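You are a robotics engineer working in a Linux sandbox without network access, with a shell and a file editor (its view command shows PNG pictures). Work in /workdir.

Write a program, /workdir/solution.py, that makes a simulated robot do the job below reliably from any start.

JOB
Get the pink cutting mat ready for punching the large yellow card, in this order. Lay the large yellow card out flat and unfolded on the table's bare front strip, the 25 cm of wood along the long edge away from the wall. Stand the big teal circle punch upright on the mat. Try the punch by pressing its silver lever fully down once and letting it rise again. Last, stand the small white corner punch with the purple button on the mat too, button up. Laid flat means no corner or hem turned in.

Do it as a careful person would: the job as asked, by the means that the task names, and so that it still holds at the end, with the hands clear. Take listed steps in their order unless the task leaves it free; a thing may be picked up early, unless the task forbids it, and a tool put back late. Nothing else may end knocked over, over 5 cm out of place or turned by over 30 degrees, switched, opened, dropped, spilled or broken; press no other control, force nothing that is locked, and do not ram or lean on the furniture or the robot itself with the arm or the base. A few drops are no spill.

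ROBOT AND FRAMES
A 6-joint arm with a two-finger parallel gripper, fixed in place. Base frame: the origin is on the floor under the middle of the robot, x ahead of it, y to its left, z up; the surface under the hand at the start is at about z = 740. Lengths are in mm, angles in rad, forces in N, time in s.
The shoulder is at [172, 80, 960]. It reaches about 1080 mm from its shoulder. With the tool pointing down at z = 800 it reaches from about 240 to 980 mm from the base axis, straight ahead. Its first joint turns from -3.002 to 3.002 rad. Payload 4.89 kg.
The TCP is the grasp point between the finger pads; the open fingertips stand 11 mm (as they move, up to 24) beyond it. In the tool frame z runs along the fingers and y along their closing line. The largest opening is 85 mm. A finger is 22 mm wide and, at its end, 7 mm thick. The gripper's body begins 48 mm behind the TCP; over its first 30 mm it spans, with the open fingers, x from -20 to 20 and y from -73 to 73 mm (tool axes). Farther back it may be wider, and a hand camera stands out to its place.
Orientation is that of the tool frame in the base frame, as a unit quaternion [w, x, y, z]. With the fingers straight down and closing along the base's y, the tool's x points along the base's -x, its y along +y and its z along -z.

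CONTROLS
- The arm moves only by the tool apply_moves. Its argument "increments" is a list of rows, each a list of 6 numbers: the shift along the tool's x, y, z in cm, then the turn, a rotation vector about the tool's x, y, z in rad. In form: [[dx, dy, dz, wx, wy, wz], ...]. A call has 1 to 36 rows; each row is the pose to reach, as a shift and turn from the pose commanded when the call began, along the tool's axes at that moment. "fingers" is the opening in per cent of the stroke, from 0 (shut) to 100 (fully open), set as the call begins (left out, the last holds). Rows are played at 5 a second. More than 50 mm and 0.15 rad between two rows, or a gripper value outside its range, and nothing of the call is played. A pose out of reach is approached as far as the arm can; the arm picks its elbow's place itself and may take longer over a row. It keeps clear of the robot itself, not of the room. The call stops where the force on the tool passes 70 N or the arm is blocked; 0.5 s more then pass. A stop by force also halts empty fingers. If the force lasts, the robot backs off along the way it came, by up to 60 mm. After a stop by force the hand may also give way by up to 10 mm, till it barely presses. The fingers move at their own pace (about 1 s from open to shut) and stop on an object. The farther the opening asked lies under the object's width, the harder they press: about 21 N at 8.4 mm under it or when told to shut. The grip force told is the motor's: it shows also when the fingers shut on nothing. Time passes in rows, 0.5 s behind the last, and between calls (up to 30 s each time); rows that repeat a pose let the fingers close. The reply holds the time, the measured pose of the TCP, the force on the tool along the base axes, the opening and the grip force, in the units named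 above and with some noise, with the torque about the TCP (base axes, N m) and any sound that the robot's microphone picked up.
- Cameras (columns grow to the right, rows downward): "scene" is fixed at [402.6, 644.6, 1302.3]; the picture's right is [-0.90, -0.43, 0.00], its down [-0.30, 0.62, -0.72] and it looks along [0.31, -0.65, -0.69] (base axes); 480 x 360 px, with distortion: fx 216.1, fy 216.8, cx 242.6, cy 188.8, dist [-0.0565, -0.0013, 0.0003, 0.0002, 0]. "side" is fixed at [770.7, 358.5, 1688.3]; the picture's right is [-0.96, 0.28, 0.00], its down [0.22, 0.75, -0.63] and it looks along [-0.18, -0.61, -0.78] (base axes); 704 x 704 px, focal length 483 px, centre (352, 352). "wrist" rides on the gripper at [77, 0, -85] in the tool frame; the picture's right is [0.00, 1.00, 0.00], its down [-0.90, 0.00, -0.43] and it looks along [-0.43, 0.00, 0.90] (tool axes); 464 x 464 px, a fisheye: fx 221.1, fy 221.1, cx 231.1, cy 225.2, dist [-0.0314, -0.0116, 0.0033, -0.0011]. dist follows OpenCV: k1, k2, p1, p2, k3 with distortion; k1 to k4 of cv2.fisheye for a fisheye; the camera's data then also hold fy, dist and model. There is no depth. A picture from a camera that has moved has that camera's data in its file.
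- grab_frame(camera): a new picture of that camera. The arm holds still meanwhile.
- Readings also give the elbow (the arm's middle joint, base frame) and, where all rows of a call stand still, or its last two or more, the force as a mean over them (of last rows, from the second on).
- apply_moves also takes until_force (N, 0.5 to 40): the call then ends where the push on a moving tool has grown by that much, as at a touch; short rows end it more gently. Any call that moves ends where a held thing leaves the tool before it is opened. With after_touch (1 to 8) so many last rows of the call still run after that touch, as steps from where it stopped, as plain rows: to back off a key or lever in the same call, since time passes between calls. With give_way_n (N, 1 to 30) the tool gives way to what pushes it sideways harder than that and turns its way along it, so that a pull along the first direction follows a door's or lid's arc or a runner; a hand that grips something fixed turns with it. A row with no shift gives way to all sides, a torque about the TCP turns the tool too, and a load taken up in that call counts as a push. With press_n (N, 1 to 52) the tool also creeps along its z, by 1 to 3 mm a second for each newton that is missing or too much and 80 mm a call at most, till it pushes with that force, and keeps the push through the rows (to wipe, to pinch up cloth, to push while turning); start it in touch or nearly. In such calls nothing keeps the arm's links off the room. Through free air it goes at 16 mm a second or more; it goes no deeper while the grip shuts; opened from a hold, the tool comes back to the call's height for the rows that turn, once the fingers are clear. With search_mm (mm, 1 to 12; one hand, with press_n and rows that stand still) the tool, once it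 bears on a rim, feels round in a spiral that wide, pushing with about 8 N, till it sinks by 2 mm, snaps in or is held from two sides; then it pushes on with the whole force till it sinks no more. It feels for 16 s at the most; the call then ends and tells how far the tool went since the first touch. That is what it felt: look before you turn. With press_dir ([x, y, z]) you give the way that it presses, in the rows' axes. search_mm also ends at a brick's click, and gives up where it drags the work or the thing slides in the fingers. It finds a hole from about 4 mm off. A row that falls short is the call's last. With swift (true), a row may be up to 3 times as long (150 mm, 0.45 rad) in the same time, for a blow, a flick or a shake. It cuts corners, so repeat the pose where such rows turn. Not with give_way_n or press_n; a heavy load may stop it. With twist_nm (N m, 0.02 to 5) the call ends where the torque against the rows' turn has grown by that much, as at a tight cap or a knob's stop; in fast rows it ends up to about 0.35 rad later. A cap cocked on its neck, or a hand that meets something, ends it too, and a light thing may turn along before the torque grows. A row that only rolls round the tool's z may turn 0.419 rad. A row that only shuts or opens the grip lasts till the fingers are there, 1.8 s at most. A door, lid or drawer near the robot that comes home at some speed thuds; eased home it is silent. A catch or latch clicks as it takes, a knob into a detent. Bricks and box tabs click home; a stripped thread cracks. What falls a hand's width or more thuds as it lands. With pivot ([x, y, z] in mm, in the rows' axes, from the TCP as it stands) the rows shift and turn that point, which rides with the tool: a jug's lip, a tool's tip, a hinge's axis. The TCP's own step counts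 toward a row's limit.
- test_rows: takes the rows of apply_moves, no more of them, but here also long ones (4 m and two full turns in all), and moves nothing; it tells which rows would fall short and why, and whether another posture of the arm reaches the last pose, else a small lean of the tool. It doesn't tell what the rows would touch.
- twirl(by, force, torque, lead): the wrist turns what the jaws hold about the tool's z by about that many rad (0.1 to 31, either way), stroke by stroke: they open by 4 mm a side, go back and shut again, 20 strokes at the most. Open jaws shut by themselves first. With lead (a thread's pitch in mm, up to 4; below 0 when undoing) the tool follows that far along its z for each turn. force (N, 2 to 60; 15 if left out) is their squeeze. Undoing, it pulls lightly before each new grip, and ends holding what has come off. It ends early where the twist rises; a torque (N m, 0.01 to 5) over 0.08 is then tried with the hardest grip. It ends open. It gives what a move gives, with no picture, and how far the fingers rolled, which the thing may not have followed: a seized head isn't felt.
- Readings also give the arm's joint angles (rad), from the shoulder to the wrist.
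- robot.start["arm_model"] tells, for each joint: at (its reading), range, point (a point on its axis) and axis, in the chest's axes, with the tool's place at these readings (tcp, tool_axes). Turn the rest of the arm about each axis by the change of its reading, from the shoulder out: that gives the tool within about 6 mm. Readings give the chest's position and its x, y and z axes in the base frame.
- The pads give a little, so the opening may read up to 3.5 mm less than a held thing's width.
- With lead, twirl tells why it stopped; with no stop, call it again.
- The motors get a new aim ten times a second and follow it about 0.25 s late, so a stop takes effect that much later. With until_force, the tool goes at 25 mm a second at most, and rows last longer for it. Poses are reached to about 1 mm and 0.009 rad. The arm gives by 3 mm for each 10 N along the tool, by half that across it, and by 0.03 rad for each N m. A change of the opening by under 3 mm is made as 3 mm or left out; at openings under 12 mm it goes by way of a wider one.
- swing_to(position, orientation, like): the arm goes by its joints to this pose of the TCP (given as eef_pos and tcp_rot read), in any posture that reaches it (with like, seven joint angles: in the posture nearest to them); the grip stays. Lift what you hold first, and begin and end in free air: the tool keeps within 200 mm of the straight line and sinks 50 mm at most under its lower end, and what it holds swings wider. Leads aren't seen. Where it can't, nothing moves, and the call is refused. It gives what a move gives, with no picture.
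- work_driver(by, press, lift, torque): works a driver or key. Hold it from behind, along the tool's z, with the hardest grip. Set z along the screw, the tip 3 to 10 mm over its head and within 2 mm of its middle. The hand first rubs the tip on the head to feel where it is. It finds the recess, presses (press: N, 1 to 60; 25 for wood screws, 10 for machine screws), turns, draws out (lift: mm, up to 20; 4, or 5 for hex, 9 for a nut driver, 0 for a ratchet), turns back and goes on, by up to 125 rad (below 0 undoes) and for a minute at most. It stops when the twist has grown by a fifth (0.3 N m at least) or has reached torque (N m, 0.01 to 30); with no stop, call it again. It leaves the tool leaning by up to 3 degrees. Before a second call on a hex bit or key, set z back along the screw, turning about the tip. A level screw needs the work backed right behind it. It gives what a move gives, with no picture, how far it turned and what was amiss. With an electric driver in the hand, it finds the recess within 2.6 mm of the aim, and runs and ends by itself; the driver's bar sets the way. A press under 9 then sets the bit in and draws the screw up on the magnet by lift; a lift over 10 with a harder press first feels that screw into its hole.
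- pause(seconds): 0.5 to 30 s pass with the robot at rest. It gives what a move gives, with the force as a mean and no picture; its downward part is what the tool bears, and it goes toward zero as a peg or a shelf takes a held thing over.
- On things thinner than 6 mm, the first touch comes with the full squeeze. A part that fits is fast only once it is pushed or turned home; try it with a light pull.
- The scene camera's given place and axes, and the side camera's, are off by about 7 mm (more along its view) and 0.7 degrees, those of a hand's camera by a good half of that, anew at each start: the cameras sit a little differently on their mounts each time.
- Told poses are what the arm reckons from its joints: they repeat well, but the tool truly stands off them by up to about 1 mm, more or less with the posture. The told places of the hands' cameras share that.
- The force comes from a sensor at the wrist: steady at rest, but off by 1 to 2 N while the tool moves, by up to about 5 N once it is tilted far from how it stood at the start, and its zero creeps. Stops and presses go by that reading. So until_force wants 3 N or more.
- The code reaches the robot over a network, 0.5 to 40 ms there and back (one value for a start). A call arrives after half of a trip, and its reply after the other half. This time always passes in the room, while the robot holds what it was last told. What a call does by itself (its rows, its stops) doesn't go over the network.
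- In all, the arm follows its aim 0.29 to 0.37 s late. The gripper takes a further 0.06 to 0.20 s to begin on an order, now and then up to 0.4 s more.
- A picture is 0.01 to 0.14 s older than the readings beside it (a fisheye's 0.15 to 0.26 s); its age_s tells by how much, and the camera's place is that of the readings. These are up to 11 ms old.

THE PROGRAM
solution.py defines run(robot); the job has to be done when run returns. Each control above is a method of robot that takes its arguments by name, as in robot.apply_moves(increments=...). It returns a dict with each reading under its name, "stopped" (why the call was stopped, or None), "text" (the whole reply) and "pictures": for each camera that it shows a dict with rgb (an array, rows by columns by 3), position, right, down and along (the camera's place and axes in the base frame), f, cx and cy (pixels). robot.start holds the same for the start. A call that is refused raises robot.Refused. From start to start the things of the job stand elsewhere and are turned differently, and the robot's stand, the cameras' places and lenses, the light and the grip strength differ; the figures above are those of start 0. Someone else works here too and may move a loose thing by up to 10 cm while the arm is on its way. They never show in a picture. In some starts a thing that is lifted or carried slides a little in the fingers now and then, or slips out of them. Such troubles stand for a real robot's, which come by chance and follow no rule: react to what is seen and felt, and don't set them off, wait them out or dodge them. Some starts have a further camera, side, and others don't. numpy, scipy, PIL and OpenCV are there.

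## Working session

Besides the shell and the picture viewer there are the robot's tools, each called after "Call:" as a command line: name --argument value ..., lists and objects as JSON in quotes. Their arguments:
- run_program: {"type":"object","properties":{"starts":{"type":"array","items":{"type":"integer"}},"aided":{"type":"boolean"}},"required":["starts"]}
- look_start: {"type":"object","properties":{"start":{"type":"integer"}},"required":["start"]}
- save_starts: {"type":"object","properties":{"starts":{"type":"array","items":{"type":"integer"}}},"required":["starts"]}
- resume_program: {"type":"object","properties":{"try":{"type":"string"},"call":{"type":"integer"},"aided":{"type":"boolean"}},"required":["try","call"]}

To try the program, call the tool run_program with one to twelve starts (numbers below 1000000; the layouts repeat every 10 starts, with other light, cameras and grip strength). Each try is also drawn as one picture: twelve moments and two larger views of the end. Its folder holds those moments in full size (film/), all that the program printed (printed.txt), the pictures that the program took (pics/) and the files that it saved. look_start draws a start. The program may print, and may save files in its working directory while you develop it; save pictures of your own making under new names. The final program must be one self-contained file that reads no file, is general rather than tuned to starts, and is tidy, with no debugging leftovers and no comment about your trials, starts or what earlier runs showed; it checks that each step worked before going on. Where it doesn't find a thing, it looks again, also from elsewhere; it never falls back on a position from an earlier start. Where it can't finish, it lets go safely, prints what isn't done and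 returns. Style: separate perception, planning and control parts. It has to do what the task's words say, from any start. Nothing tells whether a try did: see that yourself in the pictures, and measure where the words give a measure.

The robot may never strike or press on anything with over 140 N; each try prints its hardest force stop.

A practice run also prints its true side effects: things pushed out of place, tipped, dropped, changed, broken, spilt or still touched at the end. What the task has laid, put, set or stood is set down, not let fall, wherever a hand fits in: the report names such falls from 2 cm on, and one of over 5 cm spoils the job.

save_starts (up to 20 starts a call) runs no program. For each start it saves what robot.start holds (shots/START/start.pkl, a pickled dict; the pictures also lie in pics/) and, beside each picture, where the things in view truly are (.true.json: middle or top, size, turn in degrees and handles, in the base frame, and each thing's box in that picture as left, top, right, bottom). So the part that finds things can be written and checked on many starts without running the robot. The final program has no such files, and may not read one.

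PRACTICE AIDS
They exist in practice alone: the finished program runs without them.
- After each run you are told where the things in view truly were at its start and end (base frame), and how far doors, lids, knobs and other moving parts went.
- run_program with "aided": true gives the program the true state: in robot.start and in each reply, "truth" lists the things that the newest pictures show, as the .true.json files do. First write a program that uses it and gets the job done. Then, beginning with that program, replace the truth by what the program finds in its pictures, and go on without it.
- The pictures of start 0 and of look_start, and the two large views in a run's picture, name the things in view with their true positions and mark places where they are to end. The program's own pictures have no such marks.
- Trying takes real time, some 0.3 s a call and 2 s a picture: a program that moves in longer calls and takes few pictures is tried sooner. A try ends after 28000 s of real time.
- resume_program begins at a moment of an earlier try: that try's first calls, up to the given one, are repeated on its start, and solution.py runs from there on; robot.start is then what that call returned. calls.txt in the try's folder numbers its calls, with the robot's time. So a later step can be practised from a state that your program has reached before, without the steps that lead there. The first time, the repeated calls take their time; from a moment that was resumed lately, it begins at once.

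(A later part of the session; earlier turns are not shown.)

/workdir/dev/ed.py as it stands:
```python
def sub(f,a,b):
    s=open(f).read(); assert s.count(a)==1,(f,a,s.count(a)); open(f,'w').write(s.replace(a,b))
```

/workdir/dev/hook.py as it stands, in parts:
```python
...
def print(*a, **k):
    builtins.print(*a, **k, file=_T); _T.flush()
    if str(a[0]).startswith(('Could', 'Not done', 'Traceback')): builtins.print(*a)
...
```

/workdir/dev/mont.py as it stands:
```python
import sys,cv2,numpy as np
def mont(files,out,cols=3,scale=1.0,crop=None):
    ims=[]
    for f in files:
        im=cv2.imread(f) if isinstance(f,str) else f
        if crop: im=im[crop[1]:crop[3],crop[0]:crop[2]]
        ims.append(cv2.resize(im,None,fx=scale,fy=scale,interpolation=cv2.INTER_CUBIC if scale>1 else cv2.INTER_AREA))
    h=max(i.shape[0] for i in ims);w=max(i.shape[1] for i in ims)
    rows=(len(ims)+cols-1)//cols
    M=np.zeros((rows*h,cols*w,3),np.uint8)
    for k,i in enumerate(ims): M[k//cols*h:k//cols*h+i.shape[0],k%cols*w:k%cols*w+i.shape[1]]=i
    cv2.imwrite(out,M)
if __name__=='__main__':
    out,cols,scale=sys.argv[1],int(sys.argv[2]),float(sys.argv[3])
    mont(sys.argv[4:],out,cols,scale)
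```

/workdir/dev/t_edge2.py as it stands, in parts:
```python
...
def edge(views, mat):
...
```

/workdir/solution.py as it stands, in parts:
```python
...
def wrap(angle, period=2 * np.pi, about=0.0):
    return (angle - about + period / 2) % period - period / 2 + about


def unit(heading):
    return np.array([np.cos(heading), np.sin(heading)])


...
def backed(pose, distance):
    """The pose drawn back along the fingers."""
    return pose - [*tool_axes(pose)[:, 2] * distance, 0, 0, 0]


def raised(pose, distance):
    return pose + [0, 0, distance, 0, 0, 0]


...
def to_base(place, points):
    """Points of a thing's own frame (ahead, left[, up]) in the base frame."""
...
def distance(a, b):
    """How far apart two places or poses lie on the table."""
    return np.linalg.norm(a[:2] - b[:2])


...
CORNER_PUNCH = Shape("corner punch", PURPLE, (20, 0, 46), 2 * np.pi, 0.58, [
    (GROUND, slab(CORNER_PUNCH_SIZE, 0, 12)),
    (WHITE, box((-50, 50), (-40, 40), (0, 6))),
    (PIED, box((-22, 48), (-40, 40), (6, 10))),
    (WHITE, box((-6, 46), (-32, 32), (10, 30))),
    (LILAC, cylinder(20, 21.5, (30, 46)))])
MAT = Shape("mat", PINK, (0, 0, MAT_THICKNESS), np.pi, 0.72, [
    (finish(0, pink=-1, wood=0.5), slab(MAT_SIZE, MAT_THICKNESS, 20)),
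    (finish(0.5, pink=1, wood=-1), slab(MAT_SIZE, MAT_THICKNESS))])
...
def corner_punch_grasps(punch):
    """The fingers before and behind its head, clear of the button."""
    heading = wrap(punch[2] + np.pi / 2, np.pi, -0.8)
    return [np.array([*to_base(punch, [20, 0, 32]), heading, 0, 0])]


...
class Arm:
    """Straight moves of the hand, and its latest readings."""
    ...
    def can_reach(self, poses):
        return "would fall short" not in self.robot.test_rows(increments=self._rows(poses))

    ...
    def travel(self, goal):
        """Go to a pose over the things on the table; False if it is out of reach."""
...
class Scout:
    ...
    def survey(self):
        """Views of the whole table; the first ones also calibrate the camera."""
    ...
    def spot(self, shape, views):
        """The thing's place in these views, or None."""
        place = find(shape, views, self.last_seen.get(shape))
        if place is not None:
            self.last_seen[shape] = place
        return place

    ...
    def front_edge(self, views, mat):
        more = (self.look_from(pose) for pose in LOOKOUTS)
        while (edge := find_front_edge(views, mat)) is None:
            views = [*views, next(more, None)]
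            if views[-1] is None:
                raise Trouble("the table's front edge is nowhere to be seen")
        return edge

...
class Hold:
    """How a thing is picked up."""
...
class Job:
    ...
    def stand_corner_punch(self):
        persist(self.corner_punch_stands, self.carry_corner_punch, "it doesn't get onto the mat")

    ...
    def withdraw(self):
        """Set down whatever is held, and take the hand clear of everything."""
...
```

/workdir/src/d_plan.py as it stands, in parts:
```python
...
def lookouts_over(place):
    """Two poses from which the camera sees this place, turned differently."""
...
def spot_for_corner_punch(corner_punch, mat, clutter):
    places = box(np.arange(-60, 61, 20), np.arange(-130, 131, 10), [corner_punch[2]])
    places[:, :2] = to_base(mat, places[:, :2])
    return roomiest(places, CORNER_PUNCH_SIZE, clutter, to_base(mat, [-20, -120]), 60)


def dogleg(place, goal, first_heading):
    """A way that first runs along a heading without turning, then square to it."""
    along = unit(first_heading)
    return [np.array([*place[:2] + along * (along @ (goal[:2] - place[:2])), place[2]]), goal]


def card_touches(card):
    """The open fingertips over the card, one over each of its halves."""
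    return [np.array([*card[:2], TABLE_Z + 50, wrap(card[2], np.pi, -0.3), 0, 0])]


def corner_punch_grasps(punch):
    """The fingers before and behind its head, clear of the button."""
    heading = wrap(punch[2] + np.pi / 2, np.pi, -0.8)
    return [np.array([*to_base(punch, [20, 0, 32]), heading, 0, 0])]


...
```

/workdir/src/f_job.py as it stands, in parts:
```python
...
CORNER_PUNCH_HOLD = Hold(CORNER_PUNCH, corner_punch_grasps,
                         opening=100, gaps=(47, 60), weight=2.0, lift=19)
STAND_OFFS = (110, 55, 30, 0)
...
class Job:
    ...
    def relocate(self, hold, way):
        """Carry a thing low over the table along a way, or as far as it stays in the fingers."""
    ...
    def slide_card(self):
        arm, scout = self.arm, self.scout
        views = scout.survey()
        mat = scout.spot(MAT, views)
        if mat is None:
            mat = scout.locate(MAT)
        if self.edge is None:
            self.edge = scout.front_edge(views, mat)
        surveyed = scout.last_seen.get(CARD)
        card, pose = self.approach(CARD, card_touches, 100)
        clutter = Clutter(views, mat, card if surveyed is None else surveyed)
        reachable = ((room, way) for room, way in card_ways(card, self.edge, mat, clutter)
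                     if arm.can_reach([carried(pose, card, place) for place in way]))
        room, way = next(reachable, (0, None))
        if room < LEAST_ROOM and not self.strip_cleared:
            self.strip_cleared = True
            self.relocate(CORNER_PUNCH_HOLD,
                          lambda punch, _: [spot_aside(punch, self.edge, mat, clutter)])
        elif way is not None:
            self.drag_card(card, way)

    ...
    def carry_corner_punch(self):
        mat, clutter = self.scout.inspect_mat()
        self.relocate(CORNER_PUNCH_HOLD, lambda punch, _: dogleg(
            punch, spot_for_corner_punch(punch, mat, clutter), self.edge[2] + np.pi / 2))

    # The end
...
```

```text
truly, at the end (base frame, mm): perforated card middle [403.0, -303.0, 742.0], its own corners [[327.0, -203.0, 740.0], [328.0, -403.0, 740.0], [478.0, -403.0, 740.0], [477.0, -203.0, 740.0]], 100% lying open; table front strip top [410.0, -300.0, 740.0], turned -90.0 degrees; circle punch middle [751.0, -261.0, 783.0], turned -90.0 degrees; pink cutting mat top [749.0, -300.0, 742.0], turned -90.0 degrees; circle punch lever middle [775.0, -261.0, 852.0], turned to -0.0 degrees (shut 0.0, open 24.0); corner rounder middle [706.0, -431.0, 757.0], turned -154.0 degrees; circle punch ram middle [719.0, -261.0, 779.0], slid to -0.0 (shut 0.0, open 4.0); punch drawer middle [693.0, -261.0, 750.0], slid to 0.0 (shut 0.0, open 92.0); cutting mat middle [749.0, -300.0, 741.0], turned -90.0 degrees; corner rounder button middle [715.0, -449.0, 781.0], slid to -0.0 (shut 0.0, open 8.0); steel ruler middle [750.0, -129.0, 742.0], turned 179.0 degrees; paper strip middle [650.0, -564.0, 740.0], its own corners [[552.0, -528.0, 740.0], [745.0, -610.0, 740.0], [749.0, -601.0, 740.0],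 [555.0, -519.0, 740.0]], 100% lying open; embosser upper die middle [1035.0, -280.0, 767.0], slid to -0.0 (shut 0.0, open 4.0); embosser lever middle [1079.0, -280.0, 835.0], turned to -0.0 degrees (shut 0.0, open 28.0); glue stick cap middle [755.0, -665.0, 816.0], turned -90.0 degrees; paper scrap middle [945.0, -15.0, 741.0], its own corners [[910.0, -1.0, 740.0], [973.0, -41.0, 742.0], [980.0, -29.0, 742.0], [917.0, 11.0, 740.0]], 100% lying open
truly, parts that move: circle punch lever turns from 0 (shut) to 24 (open) degrees: -0 at the start, -0 to 24 on the way, -0 at the end; circle punch ram slides from 0 (shut) to 4 (open) mm: -0 at the start, -0 to 4 on the way, -0 at the end; punch drawer slides from 0 (shut) to 92 (open) mm: 0 at the start, 0 to 0 on the way, 0 at the end; embosser lever turns from 0 (shut) to 28 (open) degrees: -0 at the start, -0 to -0 on the way, -0 at the end; embosser upper die slides from 0 (shut) to 4 (open) mm: -0 at the start, -0 to -0 on the way, -0 at the end; stars drawer slides from 0 (shut) to 100 (open) mm: 0 at the start, 0 to 0 on the way, 0 at the end; corner rounder button slides from 0 (shut) to 8 (open) mm: -0 at the start, -0 to -0 on the way, -0 at the end; tags drawer slides from 0 (shut) to 100 (open) mm: 0 at the start, 0 to 0 on the way, 0 at the end

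start 8277: the program ran to its end; ended at 368 s after 203 calls; force stops 0; side effects: none; picture: runs/027_start8277/film.png
truly, at the start (base frame, mm): perforated card middle [743.0, -254.0, 744.0], its own corners [[672.0, -151.0, 742.0], [664.0, -350.0, 742.0], [814.0, -356.0, 742.0], [822.0, -157.0, 742.0]], 100% lying open; table front strip top [410.0, -250.0, 740.0], turned -90.0 degrees; circle punch middle [1052.0, -71.0, 781.0], turned -90.0 degrees; pink cutting mat top [750.0, -250.0, 742.0], turned -90.0 degrees; circle punch lever middle [1076.0, -71.0, 850.0], turned to -0.0 degrees (shut 0.0, open 24.0); corner rounder middle [375.0, -537.0, 755.0], turned -161.0 degrees; corner rounder button middle [382.0, -556.0, 779.0], slid to -0.0 (shut 0.0, open 8.0)
truly, at the end (base frame, mm): perforated card middle [402.0, -250.0, 742.0], its own corners [[326.0, -151.0, 740.0], [328.0, -351.0, 740.0], [478.0, -350.0, 740.0], [476.0, -150.0, 740.0]], 100% lying open; table front strip top [410.0, -250.0, 740.0], turned -90.0 degrees; circle punch middle [753.0, -210.0, 783.0], turned -90.0 degrees; pink cutting mat top [749.0, -250.0, 742.0], turned -90.0 degrees; circle punch lever middle [777.0, -210.0, 852.0], turned to -0.0 degrees (shut 0.0, open 24.0); corner rounder middle [748.0, -378.0, 757.0], turned -164.0 degrees; circle punch ram middle [721.0, -211.0, 779.0], slid to -0.0 (shut 0.0, open 4.0); punch drawer middle [695.0, -211.0, 750.0], slid to 0.0 (shut 0.0, open 92.0); cutting mat middle [749.0, -250.0, 741.0], turned -90.0 degrees; corner rounder button middle [753.0, -397.0, 781.0], slid to -0.0 (shut 0.0, open 8.0); steel ruler middle [749.0, -79.0, 742.0], turned 179.0 degrees; paper strip middle [650.0, -514.0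, 740.0], its own corners [[552.0, -478.0, 740.0], [745.0, -560.0, 740.0], [749.0, -551.0, 740.0], [556.0, -469.0, 740.0]], 100% lying open; embosser upper die middle [1035.0, -230.0, 767.0], slid to -0.0 (shut 0.0, open 4.0); embosser lever middle [1079.0, -230.0, 835.0], turned to -0.0 degrees (shut 0.0, open 28.0); glue stick cap middle [755.0, -615.0, 816.0], turned -90.0 degrees; seal embosser middle [1076.0, -230.0, 774.0], turned -90.0 degrees
truly, parts that move: circle punch lever turns from 0 (shut) to 24 (open) degrees: -0 at the start, -0 to 24 on the way, -0 at the end; corner rounder button slides from 0 (shut) to 8 (open) mm: -0 at the start, -0 to -0 on the way, -0 at the end; embosser lever turns from 0 (shut) to 28 (open) degrees: -0 at the start, -0 to -0 on the way, -0 at the end; embosser upper die slides from 0 (shut) to 4 (open) mm: -0 at the start, -0 to -0 on the way, -0 at the end; circle punch ram slides from 0 (shut) to 4 (open) mm: -0 at the start, -0 to 4 on the way, -0 at the end; punch drawer slides from 0 (shut) to 92 (open) mm: 0 at the start, 0 to 0 on the way, 0 at the end; stars drawer slides from 0 (shut) to 100 (open) mm: 0 at the start, 0 to 0 on the way, 0 at the end; tags drawer slides from 0 (shut) to 100 (open) mm: 0 at the start, 0 to 0 on the way, 0 at the end
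The corner punch slipped or was held up on its way.

start 9388: the program ran to its end; ended at 396 s after 229 calls; force stops 0; side effects: none; picture: runs/027_start9388/film.png
truly, at the start (base frame, mm): perforated card middle [693.0, -204.0, 744.0], its own corners [[622.0, -101.0, 742.0], [614.0, -300.0, 742.0], [764.0, -306.0, 742.0], [772.0, -107.0, 742.0]], 100% lying open; table front strip top [360.0, -200.0, 740.0], turned -90.0 degrees; circle punch middle [1023.0, -64.0, 781.0], turned 77.0 degrees; pink cutting mat top [700.0, -200.0, 742.0], turned -90.0 degrees; circle punch lever middle [1001.0, -58.0, 850.0], turned to -0.0 degrees (shut 0.0, open 24.0); corner rounder middle [389.0, -324.0, 755.0], turned 97.0 degrees; corner rounder button middle [369.0, -326.0, 779.0], slid to -0.0 (shut 0.0, open 8.0)
truly, at the end (base frame, mm): perforated card middle [352.0, -3.0, 742.0], its own corners [[275.0, 96.0, 740.0], [278.0, -104.0, 740.0], [428.0, -102.0, 740.0], [425.0, 98.0, 740.0]], 100% lying open; table front strip top [360.0, -200.0, 740.0], turned -90.0 degrees; circle punch middle [707.0, -320.0, 783.0], turned 90.0 degrees; pink cutting mat top [704.0, -200.0, 742.0], turned -90.0 degrees; circle punch lever middle [684.0, -320.0, 852.0], turned to -0.0 degrees (shut 0.0, open 24.0); corner rounder middle [686.0, -159.0, 757.0], turned 97.0 degrees; corner rounder button middle [667.0, -161.0, 781.0], slid to -0.0 (shut 0.0, open 8.0); cutting mat middle [704.0, -200.0, 741.0], turned -90.0 degrees; circle punch ram middle [739.0, -320.0, 779.0], slid to -0.0 (shut 0.0, open 4.0); punch drawer middle [765.0, -320.0, 750.0], slid to 0.1 (shut 0.0, open 92.0); steel ruler middle [705.0, -29.0, 742.0], turned 179.0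 degrees; embosser upper die middle [985.0, -180.0, 767.0], slid to -0.0 (shut 0.0, open 4.0); embosser lever middle [1029.0, -180.0, 835.0], turned to -0.0 degrees (shut 0.0, open 28.0); paper strip middle [600.0, -464.0, 740.0], its own corners [[502.0, -428.0, 740.0], [695.0, -510.0, 740.0], [699.0, -501.0, 740.0], [506.0, -419.0, 740.0]], 100% lying open; glue stick cap middle [705.0, -565.0, 816.0], turned -90.0 degrees; seal embosser middle [1026.0, -180.0, 774.0], turned -90.0 degrees
truly, parts that move: circle punch lever turns from 0 (shut) to 24 (open) degrees: -0 at the start, -0 to 24 on the way, -0 at the end; corner rounder button slides from 0 (shut) to 8 (open) mm: -0 at the start, -0 to -0 on the way, -0 at the end; embosser lever turns from 0 (shut) to 28 (open) degrees: -0 at the start, -0 to -0 on the way, -0 at the end; embosser upper die slides from 0 (shut) to 4 (open) mm: -0 at the start, -0 to -0 on the way, -0 at the end; circle punch ram slides from 0 (shut) to 4 (open) mm: -0 at the start, -0 to 4 on the way, -0 at the end; stapler arm turns from 0 (shut) to 10 (open) degrees: -0 at the start, -0 to -0 on the way, -0 at the end; stars drawer slides from 0 (shut) to 100 (open) mm: 0 at the start, 0 to 0 on the way, 0 at the end; punch drawer slides from 0 (shut) to 92 (open) mm: 0 at the start, 0 to 0.1 on the way, 0.1 at the end

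start 10499: the program ran to its end; ended at 254 s after 139 calls; force stops 0; side effects: none; picture: runs/027_start10499/film.png
truly, at the start (base frame, mm): perforated card middle [643.0, -304.0, 744.0], its own corners [[572.0, -201.0, 742.0], [564.0, -400.0, 742.0], [714.0, -406.0, 742.0], [722.0, -207.0, 742.0]], 100% lying open; table front strip top [310.0, -300.0, 740.0], turned -90.0 degrees; circle punch middle [951.0, -137.0, 781.0], turned -61.0 degrees; pink cutting mat top [650.0, -300.0, 742.0], turned -90.0 degrees; circle punch lever middle [972.0, -126.0, 850.0], turned to -0.0 degrees (shut 0.0, open 24.0); corner rounder middle [334.0, -814.0, 755.0], turned -155.0 degrees
truly, at the end (base frame, mm): perforated card middle [305.0, -301.0, 742.0], its own corners [[229.0, -202.0, 740.0], [231.0, -402.0, 740.0], [381.0, -400.0, 740.0], [379.0, -201.0, 740.0]], 100% lying open; table front strip top [310.0, -300.0, 740.0], turned -90.0 degrees; circle punch middle [650.0, -259.0, 783.0], turned -90.0 degrees; pink cutting mat top [650.0, -299.0, 742.0], turned -90.0 degrees; circle punch lever middle [673.0, -259.0, 852.0], turned to -0.0 degrees (shut 0.0, open 24.0); corner rounder middle [351.0, -876.0, 755.0], turned -154.0 degrees; corner rounder button middle [360.0, -894.0, 779.0], slid to -0.0 (shut 0.0, open 8.0); wooden gift tag middle [515.0, -800.0, 741.0], turned -96.0 degrees; wooden gift tag middle [510.0, -895.0, 741.0], turned -85.0 degrees; paper folding stick middle [535.0, -675.0, 743.0], turned -4.0 degrees; wooden plaque middle [640.0, -865.0, 743.0], turned -86.0 degrees; glue stick cap middle [655.0, -665.0, 816.0], turned -90.0 degrees; eraser middle [650.0, -740.0, 745.0], turned -22.0 degrees; glue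 stick middle [655.0, -665.0, 778.0], turned -90.0 degrees; green-backed scouring sponge middle [630.0, -1025.0, 756.0]; paper strip middle [550.0, -564.0, 740.0], its own corners [[452.0, -528.0, 740.0], [645.0, -610.0, 740.0], [649.0, -601.0, 740.0], [456.0, -519.0, 740.0]], 100% lying open
truly, parts that move: circle punch lever turns from 0 (shut) to 24 (open) degrees: -0 at the start, -0 to 24 on the way, -0 at the end; embosser lever turns from 0 (shut) to 28 (open) degrees: -0 at the start, -0 to -0 on the way, -0 at the end; punch drawer slides from 0 (shut) to 92 (open) mm: 0 at the start, 0 to 0 on the way, 0 at the end; embosser upper die slides from 0 (shut) to 4 (open) mm: -0 at the start, -0 to -0 on the way, -0 at the end; stars drawer slides from 0 (shut) to 100 (open) mm: 0 at the start, 0 to 0 on the way, 0 at the end; tags drawer slides from 0 (shut) to 100 (open) mm: 0 at the start, 0 to 0 on the way, 0 at the end; corner rounder button slides from 0 (shut) to 8 (open) mm: -0 at the start, -0 to -0 on the way, -0 at the end; circle punch ram slides from 0 (shut) to 4 (open) mm: -0 at the start, -0 to -0 on the way, -0 at the end
Could not stand the corner punch on the mat: the corner punch is out of reach.
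Not done: stand the corner punch on the mat; see that everything is still in its place.

start 11503: the program ran to its end; ended at 424 s after 225 calls; force stops 0; side effects: none; picture: runs/027_start11503/film.png
truly, at the start (base frame, mm): perforated card middle [643.0, -254.0, 744.0], its own corners [[572.0, -151.0, 742.0], [564.0, -351.0, 742.0], [714.0, -357.0, 742.0], [722.0, -157.0, 742.0]], 100% lying open; table front strip top [310.0, -250.0, 740.0], turned -90.0 degrees; circle punch middle [965.0, -65.0, 781.0], turned 2.0 degrees; pink cutting mat top [650.0, -250.0, 742.0], turned -90.0 degrees; circle punch lever middle [964.0, -41.0, 850.0], turned to -0.0 degrees (shut 0.0, open 24.0); corner rounder middle [363.0, -334.0, 755.0], turned 98.0 degrees; cutting mat middle [650.0, -250.0, 741.0], turned -90.0 degrees; steel ruler middle [651.0, -79.0, 742.0], turned 179.0 degrees; corner rounder button middle [343.0, -337.0, 779.0], slid to -0.0 (shut 0.0, open 8.0)
truly, at the end (base frame, mm): perforated card middle [305.0, -254.0, 742.0], its own corners [[230.0, -154.0, 740.0], [230.0, -354.0, 740.0], [380.0, -354.0, 740.0], [380.0, -154.0, 740.0]], 100% lying open; table front strip top [310.0, -250.0, 740.0], turned -90.0 degrees; circle punch middle [652.0, -209.0, 783.0], turned -90.0 degrees; pink cutting mat top [651.0, -250.0, 742.0], turned -90.0 degrees; circle punch lever middle [675.0, -209.0, 852.0], turned to -0.0 degrees (shut 0.0, open 24.0); corner rounder middle [633.0, -368.0, 757.0], turned 99.0 degrees; circle punch ram middle [619.0, -209.0, 779.0], slid to -0.0 (shut 0.0, open 4.0); corner rounder button middle [613.0, -371.0, 781.0], slid to -0.0 (shut 0.0, open 8.0); cutting mat middle [651.0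, -250.0, 741.0], turned -90.0 degrees; punch drawer middle [593.0, -210.0, 750.0], slid to 0.0 (shut 0.0, open 92.0); steel ruler middle [651.0, -78.0, 742.0], turned 179.0 degrees; embosser upper die middle [935.0, -230.0, 767.0], slid to -0.0 (shut 0.0, open 4.0); embosser lever middle [979.0, -230.0, 835.0], turned to -0.0 degrees (shut 0.0, open 28.0); paper strip middle [550.0, -514.0, 740.0], its own corners [[452.0, -478.0, 740.0], [645.0, -560.0, 740.0], [649.0, -551.0, 740.0], [455.0, -469.0, 740.0]], 100% lying open; seal embosser middle [976.0, -230.0, 774.0], turned -90.0 degrees; glue stick cap middle [655.0, -615.0, 816.0], turned -90.0 degrees
truly, parts that move: circle punch lever turns from 0 (shut) to 24 (open) degrees: -0 at the start, -0 to 24 on the way, -0 at the end; corner rounder button slides from 0 (shut) to 8 (open) mm: -0 at the start, -0 to -0 on the way, -0 at the end; embosser lever turns from 0 (shut) to 28 (open) degrees: -0 at the start, -0 to -0 on the way, -0 at the end; embosser upper die slides from 0 (shut) to 4 (open) mm: -0 at the start, -0 to -0 on the way, -0 at the end; circle punch ram slides from 0 (shut) to 4 (open) mm: -0 at the start, -0 to 4 on the way, -0 at the end; punch drawer slides from 0 (shut) to 92 (open) mm: 0 at the start, 0 to 0 on the way, 0 at the end; stars drawer slides from 0 (shut) to 100 (open) mm: 0 at the start, 0 to 0 on the way, 0 at the end; stapler arm turns from 0 (shut) to 10 (open) degrees: -0 at the start, -0 to -0 on the way, -0 at the end

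start 12618: the program ran to its end; ended at 320 s after 183 calls; force stops 0; side effects: none; picture: runs/027_start12618/film.png
truly, at the start (base frame, mm): perforated card middle [693.0, -204.0, 744.0], its own corners [[622.0, -101.0, 742.0], [614.0, -301.0, 742.0], [764.0, -307.0, 742.0], [772.0, -107.0, 742.0]], 100% lying open; table front strip top [360.0, -200.0, 740.0], turned -90.0 degrees; circle punch middle [1023.0, -64.0, 781.0], turned 77.0 degrees; pink cutting mat top [700.0, -200.0, 742.0], turned -90.0 degrees; circle punch lever middle [1001.0, -59.0, 850.0], turned to -0.0 degrees (shut 0.0, open 24.0); corner rounder middle [389.0, -324.0, 755.0], turned 97.0 degrees; corner rounder button middle [369.0, -326.0, 779.0], slid to -0.0 (shut 0.0, open 8.0); cutting mat middle [700.0, -200.0, 741.0], turned -90.0 degrees; steel ruler middle [701.0, -29.0, 742.0], turned 179.0 degrees; paper strip middle [600.0, -464.0, 740.0], its own corners [[502.0, -428.0, 740.0], [695.0, -510.0, 740.0], [699.0, -501.0, 740.0], [505.0, -419.0, 740.0]], 100% lying open
truly, at the end (base frame, mm): perforated card middle [352.0, 1.0, 742.0], its own corners [[277.0, 100.0, 740.0], [278.0, -100.0, 740.0], [428.0, -99.0, 740.0], [427.0, 101.0, 740.0]], 100% lying open; table front strip top [360.0, -200.0, 740.0], turned -90.0 degrees; circle punch middle [685.0, -158.0, 783.0], turned 90.0 degrees; pink cutting mat top [703.0, -200.0, 742.0], turned -90.0 degrees; circle punch lever middle [662.0, -158.0, 852.0], turned to -0.0 degrees (shut 0.0, open 24.0); corner rounder middle [685.0, -316.0, 757.0], turned 98.0 degrees; circle punch ram middle [718.0, -159.0, 779.0], slid to -0.0 (shut 0.0, open 4.0); corner rounder button middle [665.0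, -319.0, 781.0], slid to -0.0 (shut 0.0, open 8.0); punch drawer middle [744.0, -159.0, 750.0], slid to 0.1 (shut 0.0, open 92.0); cutting mat middle [703.0, -200.0, 741.0], turned -90.0 degrees; steel ruler middle [704.0, -29.0, 742.0], turned 179.0 degrees; embosser upper die middle [985.0, -180.0, 767.0], slid to -0.0 (shut 0.0, open 4.0); embosser lever middle [1029.0, -180.0, 835.0], turned to -0.0 degrees (shut 0.0, open 28.0); paper strip middle [600.0, -464.0, 740.0], its own corners [[502.0, -428.0, 740.0], [695.0, -510.0, 740.0], [699.0, -501.0, 740.0], [505.0, -419.0, 740.0]], 100% lying open; glue stick cap middle [705.0, -565.0, 816.0], turned -90.0 degrees; seal embosser middle [1026.0, -180.0, 774.0], turned -90.0 degrees
truly, parts that move: circle punch lever turns from 0 (shut) to 24 (open) degrees: -0 at the start, -0 to 24 on the way, -0 at the end; corner rounder button slides from 0 (shut) to 8 (open) mm: -0 at the start, -0 to -0 on the way, -0 at the end; embosser lever turns from 0 (shut) to 28 (open) degrees: -0 at the start, -0 to -0 on the way, -0 at the end; embosser upper die slides from 0 (shut) to 4 (open) mm: -0 at the start, -0 to -0 on the way, -0 at the end; circle punch ram slides from 0 (shut) to 4 (open) mm: -0 at the start, -0 to 4 on the way, -0 at the end; stapler arm turns from 0 (shut) to 10 (open) degrees: -0 at the start, -0 to -0 on the way, -0 at the end; stars drawer slides from 0 (shut) to 100 (open) mm: 0 at the start, 0 to 0 on the way, 0 at the end; punch drawer slides from 0 (shut) to 92 (open) mm: 0 at the start, 0 to 0.1 on the way, 0.1 at the end
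```

```bash
cd /workdir && cp solution.py dev/solution_027.py && cat > /tmp/e.py <<'E'
import sys; sys.path.insert(0,'dev')
from ed import sub
d='src/d_plan.py'
sub(d,'''    """The fingers before and behind its head, clear of the button."""
    heading = wrap(punch[2] + np.pi / 2, np.pi, -0.8)
    return [np.array([*to_base(punch, [20, 0, 32]), heading, 0, 0])]
''','''    """Grasps on its head, clear of the button, the best first.

    Upright fingers take it before and behind. To reach farther they lean,
    on whichever pair of faces lets them lean away from the robot.
    """
    across = wrap(punch[2] + np.pi / 2, np.pi, -0.8)
    outward = wrap(punch[2], np.pi / 2, np.arctan2(punch[1], punch[0]))
    return [backed(np.array([*to_base(punch, [20, 0, 22 + 6 * pitch]), heading, pitch, 0]), 10)
            for heading, pitch in ((across, 0.0), (outward, 0.25), (outward, 0.45), (outward, 0.6))]
''')
sub(d,'''def card_touches(card):''','''def corner_punch_way(pose, punch, edge, mat, clutter):
    """Along the strip and onto the mat; a leaning hand only fetches it to within upright reach."""
    bend, goal = dogleg(punch, spot_for_corner_punch(punch, mat, clutter), edge[2] + np.pi / 2)
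    if pose[4] == 0:
        return [bend, goal]
    return [punch + (bend - punch) * 200 / max(distance(punch, bend), 200)]


def card_touches(card):''')
f='src/f_job.py'
sub(f,'''        self.relocate(CORNER_PUNCH_HOLD, lambda punch, _: dogleg(
            punch, spot_for_corner_punch(punch, mat, clutter), self.edge[2] + np.pi / 2))
''','''        self.relocate(CORNER_PUNCH_HOLD,
                      lambda punch, pose: corner_punch_way(pose, punch, self.edge, mat, clutter))
''')
sub(f,'gaps=(47, 60)','gaps=(47, 70)')
E
python3 /tmp/e.py; cat > dev/x_reach.py <<'E'

def run(robot):
    arm = Arm(robot)
    def first(choices, p):
        for k, pose in enumerate(choices(p)):
            if arm.can_reach([backed(pose, 110), pose, raised(pose, 35)]): return k
        return -1
    arm.travel(lookouts_over(np.array([340., -850, 0]))[0])
    for xy in ((334, -814), (351, -876), (372, -907), (430, -845), (300, -910), (420, -950)):
        print('corner', xy, [first(corner_punch_grasps, np.array([*xy, a])) for a in np.radians([-65, -20, 25, 70, 115, 160])])
    arm.travel(lookouts_over(np.array([1000., -100, 0]))[0])
    for x, y, a in ((997, -130, -90), (1014, -89, -110), (1047, -130, -90), (965, -65, 2), (1047, -80, -90), (945, -29, 180), (1052, -71, -90), (1023, -64, 77), (951, -137, -61)):
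        print('circle', (x, y, a), [[first(circle_punch_grasps, np.array([*np.array([x, y]) + r * unit(b), np.radians(a + 90)])) for b in np.radians([0, 45, 90])] for r in (50, 100)])
E
cat src/[a-e]_*.py dev/x_reach.py > solution.py
```

```text
(no output)
```

Call:
resume_program --try "027_start10499" --call 1

```text
start 10499: the program ran to its end; ended at 28 s after 389 calls; force stops 0; side effects: none; picture: runs/028_start10499/film.png
truly, at the start (base frame, mm): perforated card middle [643.0, -304.0, 744.0], its own corners [[572.0, -201.0, 742.0], [564.0, -400.0, 742.0], [714.0, -406.0, 742.0], [722.0, -207.0, 742.0]], 100% lying open; table front strip top [310.0, -300.0, 740.0], turned -90.0 degrees; circle punch middle [951.0, -137.0, 781.0], turned -61.0 degrees; pink cutting mat top [650.0, -300.0, 742.0], turned -90.0 degrees; circle punch lever middle [972.0, -126.0, 850.0], turned to -0.0 degrees (shut 0.0, open 24.0); corner rounder middle [334.0, -814.0, 755.0], turned -155.0 degrees
truly, at the end (base frame, mm): perforated card middle [643.0, -304.0, 744.0], its own corners [[572.0, -201.0, 742.0], [564.0, -400.0, 742.0], [714.0, -406.0, 742.0], [722.0, -207.0, 742.0]], 100% lying open; table front strip top [310.0, -300.0, 740.0], turned -90.0 degrees; circle punch middle [951.0, -137.0, 781.0], turned -61.0 degrees; pink cutting mat top [650.0, -300.0, 742.0], turned -90.0 degrees; circle punch lever middle [972.0, -126.0, 850.0], turned to -0.0 degrees (shut 0.0, open 24.0); corner rounder middle [334.0, -814.0, 755.0], turned -155.0 degrees; circle punch ram middle [923.0, -153.0, 777.0], slid to -0.0 (shut 0.0, open 4.0); stars drawer middle [972.0, 61.0, 850.0], slid to 0.0 (shut 0.0, open 100.0); finished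 thank-you card middle [985.0, 110.0, 884.0], its own corners [[959.0, 171.0, 884.0], [938.0, 63.0, 886.0], [1011.0, 49.0, 884.0], [1032.0, 157.0, 884.0]], 100% lying open; punch drawer middle [900.0, -166.0, 748.0], slid to 0.0 (shut 0.0, open 92.0); paper scrap middle [845.0, -15.0, 741.0], its own corners [[810.0, -1.0, 740.0], [873.0, -41.0, 742.0], [880.0, -29.0, 742.0], [817.0, 11.0, 740.0]], 100% lying open; tags drawer middle [972.0, 61.0, 804.0], slid to 0.0 (shut 0.0, open 100.0); embosser lever middle [979.0, -280.0, 835.0], turned to -0.0 degrees (shut 0.0, open 28.0); desk chest middle [985.0, 110.0, 812.0], turned -90.0 degrees; spares drawer middle [972.0, 61.0, 758.0], slid to 0.0 (shut 0.0, open 100.0); hearts drawer middle [972.0, 158.0, 850.0], slid to 0.0 (shut 0.0, open 100.0)
truly, parts that move: circle punch lever turns from 0 (shut) to 24 (open) degrees: -0 at the start, -0 to -0 on the way, -0 at the end; corner rounder button slides from 0 (shut) to 8 (open) mm: -0 at the start, -0 to -0 on the way, -0 at the end; stars drawer slides from 0 (shut) to 100 (open) mm: 0 at the start, 0 to 0 on the way, 0 at the end; punch drawer slides from 0 (shut) to 92 (open) mm: 0 at the start, 0 to 0 on the way, 0 at the end; tags drawer slides from 0 (shut) to 100 (open) mm: 0 at the start, 0 to 0 on the way, 0 at the end; embosser lever turns from 0 (shut) to 28 (open) degrees: -0 at the start, -0 to -0 on the way, -0 at the end; spares drawer slides from 0 (shut) to 100 (open) mm: 0 at the start, 0 to 0 on the way, 0 at the end; hearts drawer slides from 0 (shut) to 100 (open) mm: 0 at the start, 0 to 0 on the way, 0 at the end
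corner (334, -814) [0, 0, 0, 0, 0, 0]
corner (351, -876) [1, 1, 1, 0, 0, 0]
corner (372, -907) [1, 1, 1, 1, 1, 1]
corner (430, -845) [1, 1, 1, 0, 0, 0]
corner (300, -910) [1, 1, 1, 1, 1, 1]
corner (420, -950) [3, -1, 2, 2, 2, 2]
circle (997, -130, -90) [[0, 0, 0], [-1, 2, 0]]
circle (1014, -89, -110) [[1, 0, 0], [-1, 2, 0]]
circle (1047, -130, -90) [[-1, 2, 0], [-1, -1, 0]]
circle (965, -65, 2) [[3, 1, 1], [7, 3, 1]]
circle (1047, -80, -90) [[2, 2, 0], [-1, -1, 0]]
circle (945, -29, 180) [[1, 1, 0], [3, 3, 1]]
circle (1052, -71, -90) [[-1, 2, 0], [-1, -1, 0]]
circle (1023, -64, 77) [[6, 6, 4], [8, 8, 4]]
circle (951, -137, -61) [[0, 0, 0], [1, 0, 0]]
```

```bash
cd /workdir && tail -8 runs/027_start10499/calls.txt; cat > dev/x_far.py <<'E'

def run(robot):
    job = Job(robot); arm, scout = job.arm, job.scout
    views = scout.survey(); job.edge = scout.front_edge(views, scout.spot(MAT, views))
    scout.last_seen[CORNER_PUNCH] = np.array([351., -876, -1.1])
    job.stand_corner_punch()
    for goal in ([340, -925, 0.3], [330, -930, -0.55]):
        goal = np.array(goal)
        print('== PUT FAR', goal)
        mid = np.array([330, -640, goal[2]])
        job.relocate(CORNER_PUNCH_HOLD, lambda p, _: [np.array([p[0], -450, p[2]]), np.array([400, -600, p[2]]), mid])
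        def lean(p):
            return corner_punch_grasps(p)[2:]
        job.relocate(Hold(CORNER_PUNCH, lean, 100, (47, 70), 2.0, 19), lambda p, _: [goal])
        print('== FETCH')
        job.stand_corner_punch()
    job.withdraw()
E
cat src/[a-f]_*.py dev/x_far.py dev/hook.py > solution.py
```

```text
132 244.5 s apply_moves
133 244.5 s grab_frame
134 248.7 s apply_moves
135 248.7 s grab_frame
136 251.3 s apply_moves
137 251.3 s grab_frame
138 251.4 s test_rows
139 254.3 s apply_moves
```

Call:
resume_program --try "027_start10499" --call 139 --aided true

```text
start 10499: the program ran to its end; ended at 991 s after 355 calls; force stops 0; side effects: none; picture: runs/029_start10499/film.png
truly, at the start (base frame, mm): perforated card middle [643.0, -304.0, 744.0], its own corners [[572.0, -201.0, 742.0], [564.0, -400.0, 742.0], [714.0, -406.0, 742.0], [722.0, -207.0, 742.0]], 100% lying open; table front strip top [310.0, -300.0, 740.0], turned -90.0 degrees; circle punch middle [951.0, -137.0, 781.0], turned -61.0 degrees; pink cutting mat top [650.0, -300.0, 742.0], turned -90.0 degrees; circle punch lever middle [972.0, -126.0, 850.0], turned to -0.0 degrees (shut 0.0, open 24.0); corner rounder middle [334.0, -814.0, 755.0], turned -155.0 degrees
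truly, at the end (base frame, mm): perforated card middle [305.0, -301.0, 742.0], its own corners [[229.0, -202.0, 740.0], [231.0, -402.0, 740.0], [381.0, -400.0, 740.0], [379.0, -201.0, 740.0]], 100% lying open; table front strip top [310.0, -300.0, 740.0], turned -90.0 degrees; circle punch middle [650.0, -259.0, 783.0], turned -90.0 degrees; pink cutting mat top [650.0, -299.0, 742.0], turned -90.0 degrees; circle punch lever middle [673.0, -259.0, 852.0], turned to -0.0 degrees (shut 0.0, open 24.0); corner rounder middle [630.0, -427.0, 757.0], turned -119.0 degrees; punch drawer middle [592.0, -259.0, 750.0], slid to 0.0 (shut 0.0, open 92.0); cutting mat middle [650.0, -299.0, 741.0], turned -90.0 degrees; corner rounder button middle [647.0, -437.0, 781.0], slid to -0.0 (shut 0.0, open 8.0); steel ruler middle [650.0, -128.0, 742.0], turned 179.0 degrees; embosser upper die middle [935.0, -280.0, 767.0], slid to -0.0 (shut 0.0, open 4.0); embosser lever middle [979.0, -280.0, 835.0], turned to -0.0 degrees (shut 0.0, open 28.0); paper strip middle [550.0, -564.0, 740.0], its own corners [[452.0, -528.0, 740.0], [645.0, -610.0, 740.0], [649.0, -601.0, 740.0], [456.0, -519.0, 740.0]], 100% lying open; seal embosser middle [976.0, -280.0, 774.0], turned -90.0 degrees; glue stick cap middle [655.0, -665.0, 816.0], turned -90.0 degrees; paper scrap middle [845.0, -15.0, 741.0], its own corners [[810.0, -1.0, 740.0], [873.0, -41.0, 742.0], [880.0, -29.0, 742.0], [817.0, 11.0, 740.0]], 100% lying open
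truly, parts that move: circle punch lever turns from 0 (shut) to 24 (open) degrees: -0 at the start, -0 to 24 on the way, -0 at the end; embosser lever turns from 0 (shut) to 28 (open) degrees: -0 at the start, -0 to -0 on the way, -0 at the end; punch drawer slides from 0 (shut) to 92 (open) mm: 0 at the start, 0 to 0 on the way, 0 at the end; embosser upper die slides from 0 (shut) to 4 (open) mm: -0 at the start, -0 to -0 on the way, -0 at the end; stars drawer slides from 0 (shut) to 100 (open) mm: 0 at the start, 0 to 0 on the way, 0 at the end; tags drawer slides from 0 (shut) to 100 (open) mm: 0 at the start, 0 to 0 on the way, 0 at the end; corner rounder button slides from 0 (shut) to 8 (open) mm: -0 at the start, -0 to -0 on the way, -0 at the end; spares drawer slides from 0 (shut) to 100 (open) mm: 0 at the start, 0 to 0 on the way, 0 at the end
```

```bash
cd /workdir && grep -E "^== (PUT|FETCH)|-> approach|-> corner|'fingers': 0|False|slip|left the|heard|Could|Trace|'fingers': 100.* 77[0-9]\.|'fingers': 100.* 78[0-9]\." runs/029_start10499/trace.txt | cut -c1-165; grep "find corner" runs/029_start10499/trace.txt | awk '{print $5, $(NF-2), $(NF-1), $NF}' | sort | sed -n '1,4p'
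```

```text
  -> approach (array([ 351.76, -877.08,   -1.13]), array([ 359.25, -892.92,  773.19,   -1.13,    0.25,    0.  ]))
32 t311 apply {'fingers': 0} [359.7, -893.3, 773.2] F [-0.05, 0.53, -0.42] T [-0.07, -0.01, 0.01] gap 66.0  
39 t332 apply {'fingers': 100} [359.7, -692.6, 773.3] F [0.49, 0.63, -0.7] T [-0.11, 0.1, -0.01] gap 84.9  
  -> corner_punch_stands False
  -> approach (array([ 353.1 , -673.84,   -1.12]), array([ 361.84, -691.83,  772.  ,    0.45,    0.  ,    0.  ]))
66 t375 apply {'fingers': 0} [362.0, -692.1, 772.4] F [0.45, 0.6, 0.14] T [-0.14, 0.09, 0.01] gap 52.1  
78 t415 apply {'fingers': 100} [618.7, -447.4, 774.6] F [0.63, 0.5, -0.05] T [-0.08, 0.1, 0.01] gap 85.2  
  -> corner_punch_stands True
== PUT FAR [ 340.  -925.     0.3]
  -> approach (array([ 610.34, -427.  ,   -1.1 ]), array([ 619.45, -444.8 ,  772.  ,    0.47,    0.  ,    0.  ]))
100 t450 apply {'fingers': 0} [619.4, -445.2, 772.7] F [0.25, 0.8, 1.91] T [0.07, 0.09, 0.02] gap 52.1  
112 t489 apply {'fingers': 100} [356.3, -631.9, 770.9] F [0.19, 0.85, -0.04] T [-0.11, 0.01, 0.01] gap 85.2  
  -> approach (array([ 337.18, -642.67,    0.16]), array([ 356.25, -635.25,  773.7 ,   -1.41,    0.45,    0.  ]))
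131 t524 apply {'fingers': 0} [356.2, -635.4, 773.8] F [-0.54, 1.02, -1.13] T [-0.16, -0.13, 0.04] gap 52.1  
140 t551 apply {'fingers': 100} [357.9, -915.0, 774.1] F [-0.33, 0.63, -1.05] T [-0.12, -0.05, 0.02] gap 85.2  
== FETCH
  -> approach (array([ 339.75, -924.82,    0.29]), array([ 358.17, -916.64,  773.19,   -1.28,    0.25,    0.  ]))
164 t590 apply {'fingers': 0} [357.9, -917.4, 773.8] F [-0.44, 0.66, 0.94] T [-0.18, 0.07, 0.01] gap 52.1  
171 t611 apply {'fingers': 100} [358.0, -716.3, 773.8] F [-0.11, 0.77, -0.44] T [-0.1, 0.02, 0.02] gap 85.2  
  -> corner_punch_stands False
  -> approach (array([ 338.56, -722.1 ,    0.3 ]), array([ 357.69, -716.29,  772.  ,   -1.28,    0.  ,    0.  ]))
198 t652 apply {'fingers': 0} [358.1, -716.3, 771.3] F [0.09, 0.76, 0.11] T [-0.11, 0.1, 0.0] gap 52.1  
214 t700 apply {'fingers': 100} [648.9, -423.3, 772.8] F [0.05, 0.76, -0.02] T [-0.07, 0.0, 0.0] gap 85.2  
  -> corner_punch_stands True
== PUT FAR [ 330.   -930.     -0.55]
  -> approach (array([ 630.39, -430.51,    0.29]), array([ 649.55, -424.8 ,  772.  ,   -1.28,    0.  ,    0.  ]))
236 t734 apply {'fingers': 0} [649.6, -424.4, 771.9] F [-0.24, 0.89, 0.47] T [-0.13, 0.1, -0.02] gap 52.1  
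  -> approach (array([ 333.71, -636.68,   -0.55]), array([ 347.04, -644.87,  773.7 ,   -0.55,    0.45,    0.  ]))
267 t802 apply {'fingers': 0} [346.1, -644.7, 774.3] F [-0.39, 0.89, 1.38] T [-0.07, -0.25, 0.0] gap 66.0  
276 t829 apply {'fingers': 100} [343.6, -938.5, 774.3] F [-0.24, 0.51, -0.55] T [-0.06, -0.08, 0.02] gap 84.9  
== FETCH
  -> approach (array([ 330.96, -929.86,   -0.53]), array([ 344.43, -937.82,  773.7 ,   -0.53,    0.45,    0.  ]))
301 t868 apply {'fingers': 0} [344.9, -937.3, 774.3] F [-1.15, 1.44, 1.08] T [-0.25, 0.01, -0.07] gap 66.0  
308 t890 apply {'fingers': 100} [344.7, -738.0, 774.4] F [-0.1, 0.6, -0.28] T [-0.07, -0.06, 0.01] gap 84.9  
  -> corner_punch_stands False
  -> approach (array([ 329.41, -730.91,   -0.52]), array([ 346.81, -740.77,  772.  ,   -2.09,    0.  ,    0.  ]))
335 t932 apply {'fingers': 0} [346.8, -740.4, 772.1] F [0.11, 0.57, 0.23] T [-0.08, 0.09, 0.01] gap 52.1  
349 t980 apply {'fingers': 100} [648.4, -439.1, 774.1] F [0.02, 0.36, -0.01] T [-0.03, 0.06, 0.01] gap 85.2  
  -> corner_punch_stands True
q0.76 1.9 -2.2 0.3
q0.77 0.9 -2.3 -0.8
q0.77 1.1 -4.0 0.5
q0.77 1.2 0.6 -0.5
```

View /workdir/runs/029_start10499/film.png

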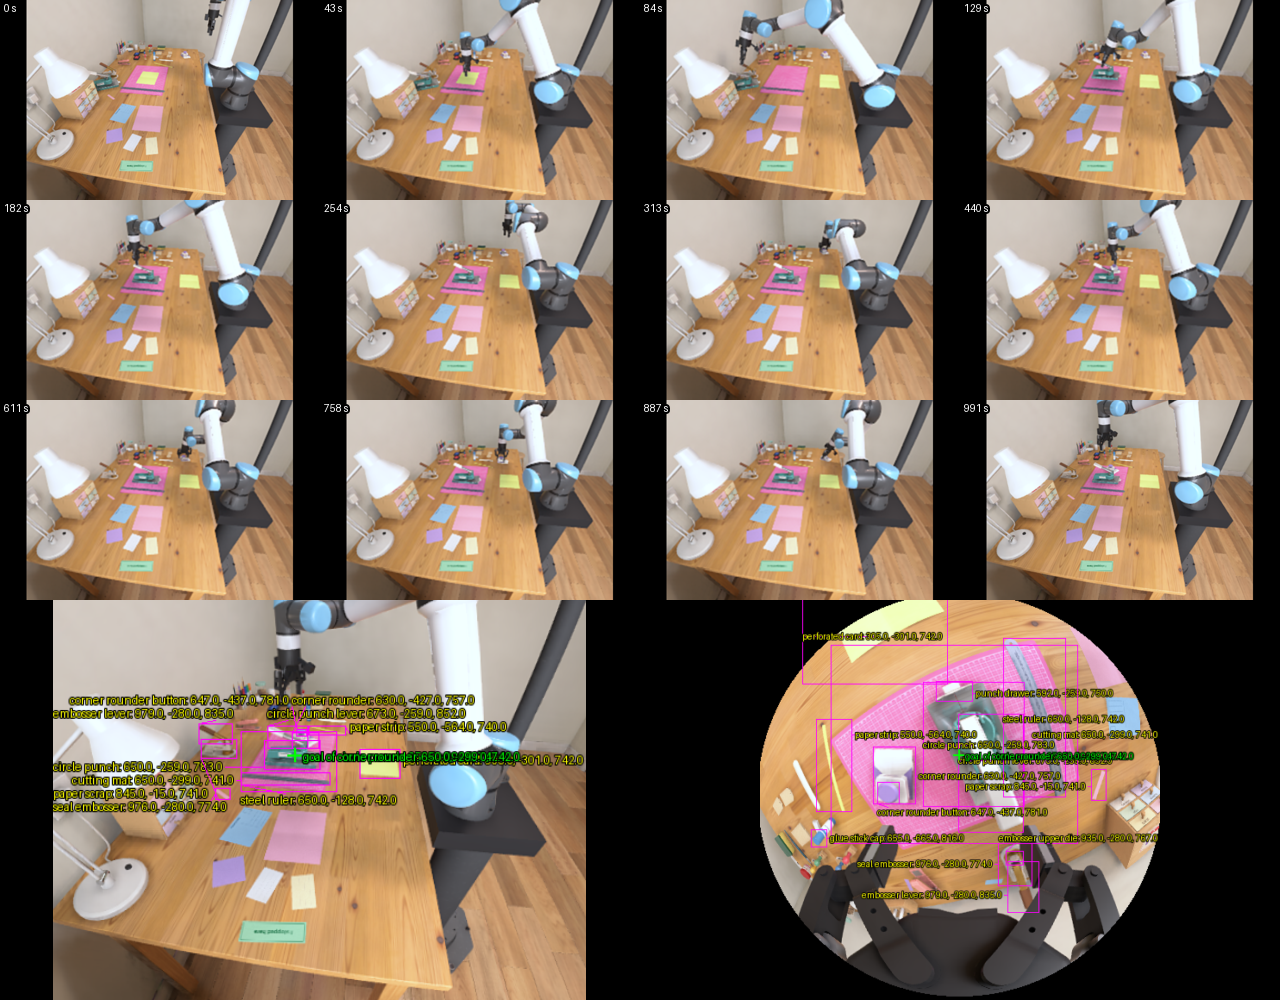

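```bash
cd /workdir && ls runs/027_start9388/pics | head -3; ls runs/027_start9388/pics | wc -l; python3 - <<'E'
import cv2,glob,sys
sys.path.insert(0,'dev')
from mont import mont
fs=sorted(glob.glob('runs/027_start9388/pics/*wrist.png'))
ims=[]
for k in range(17,41):
    im=cv2.imread(fs[k]); cv2.putText(im,fs[k].split('/')[-1][:3],(5,30),0,1.1,(255,255,255),2); ims.append(im)
mont(ims,'m.png',6,0.5)
E
```

```text
000_scene.json
000_scene.png
000_side.json
120
```

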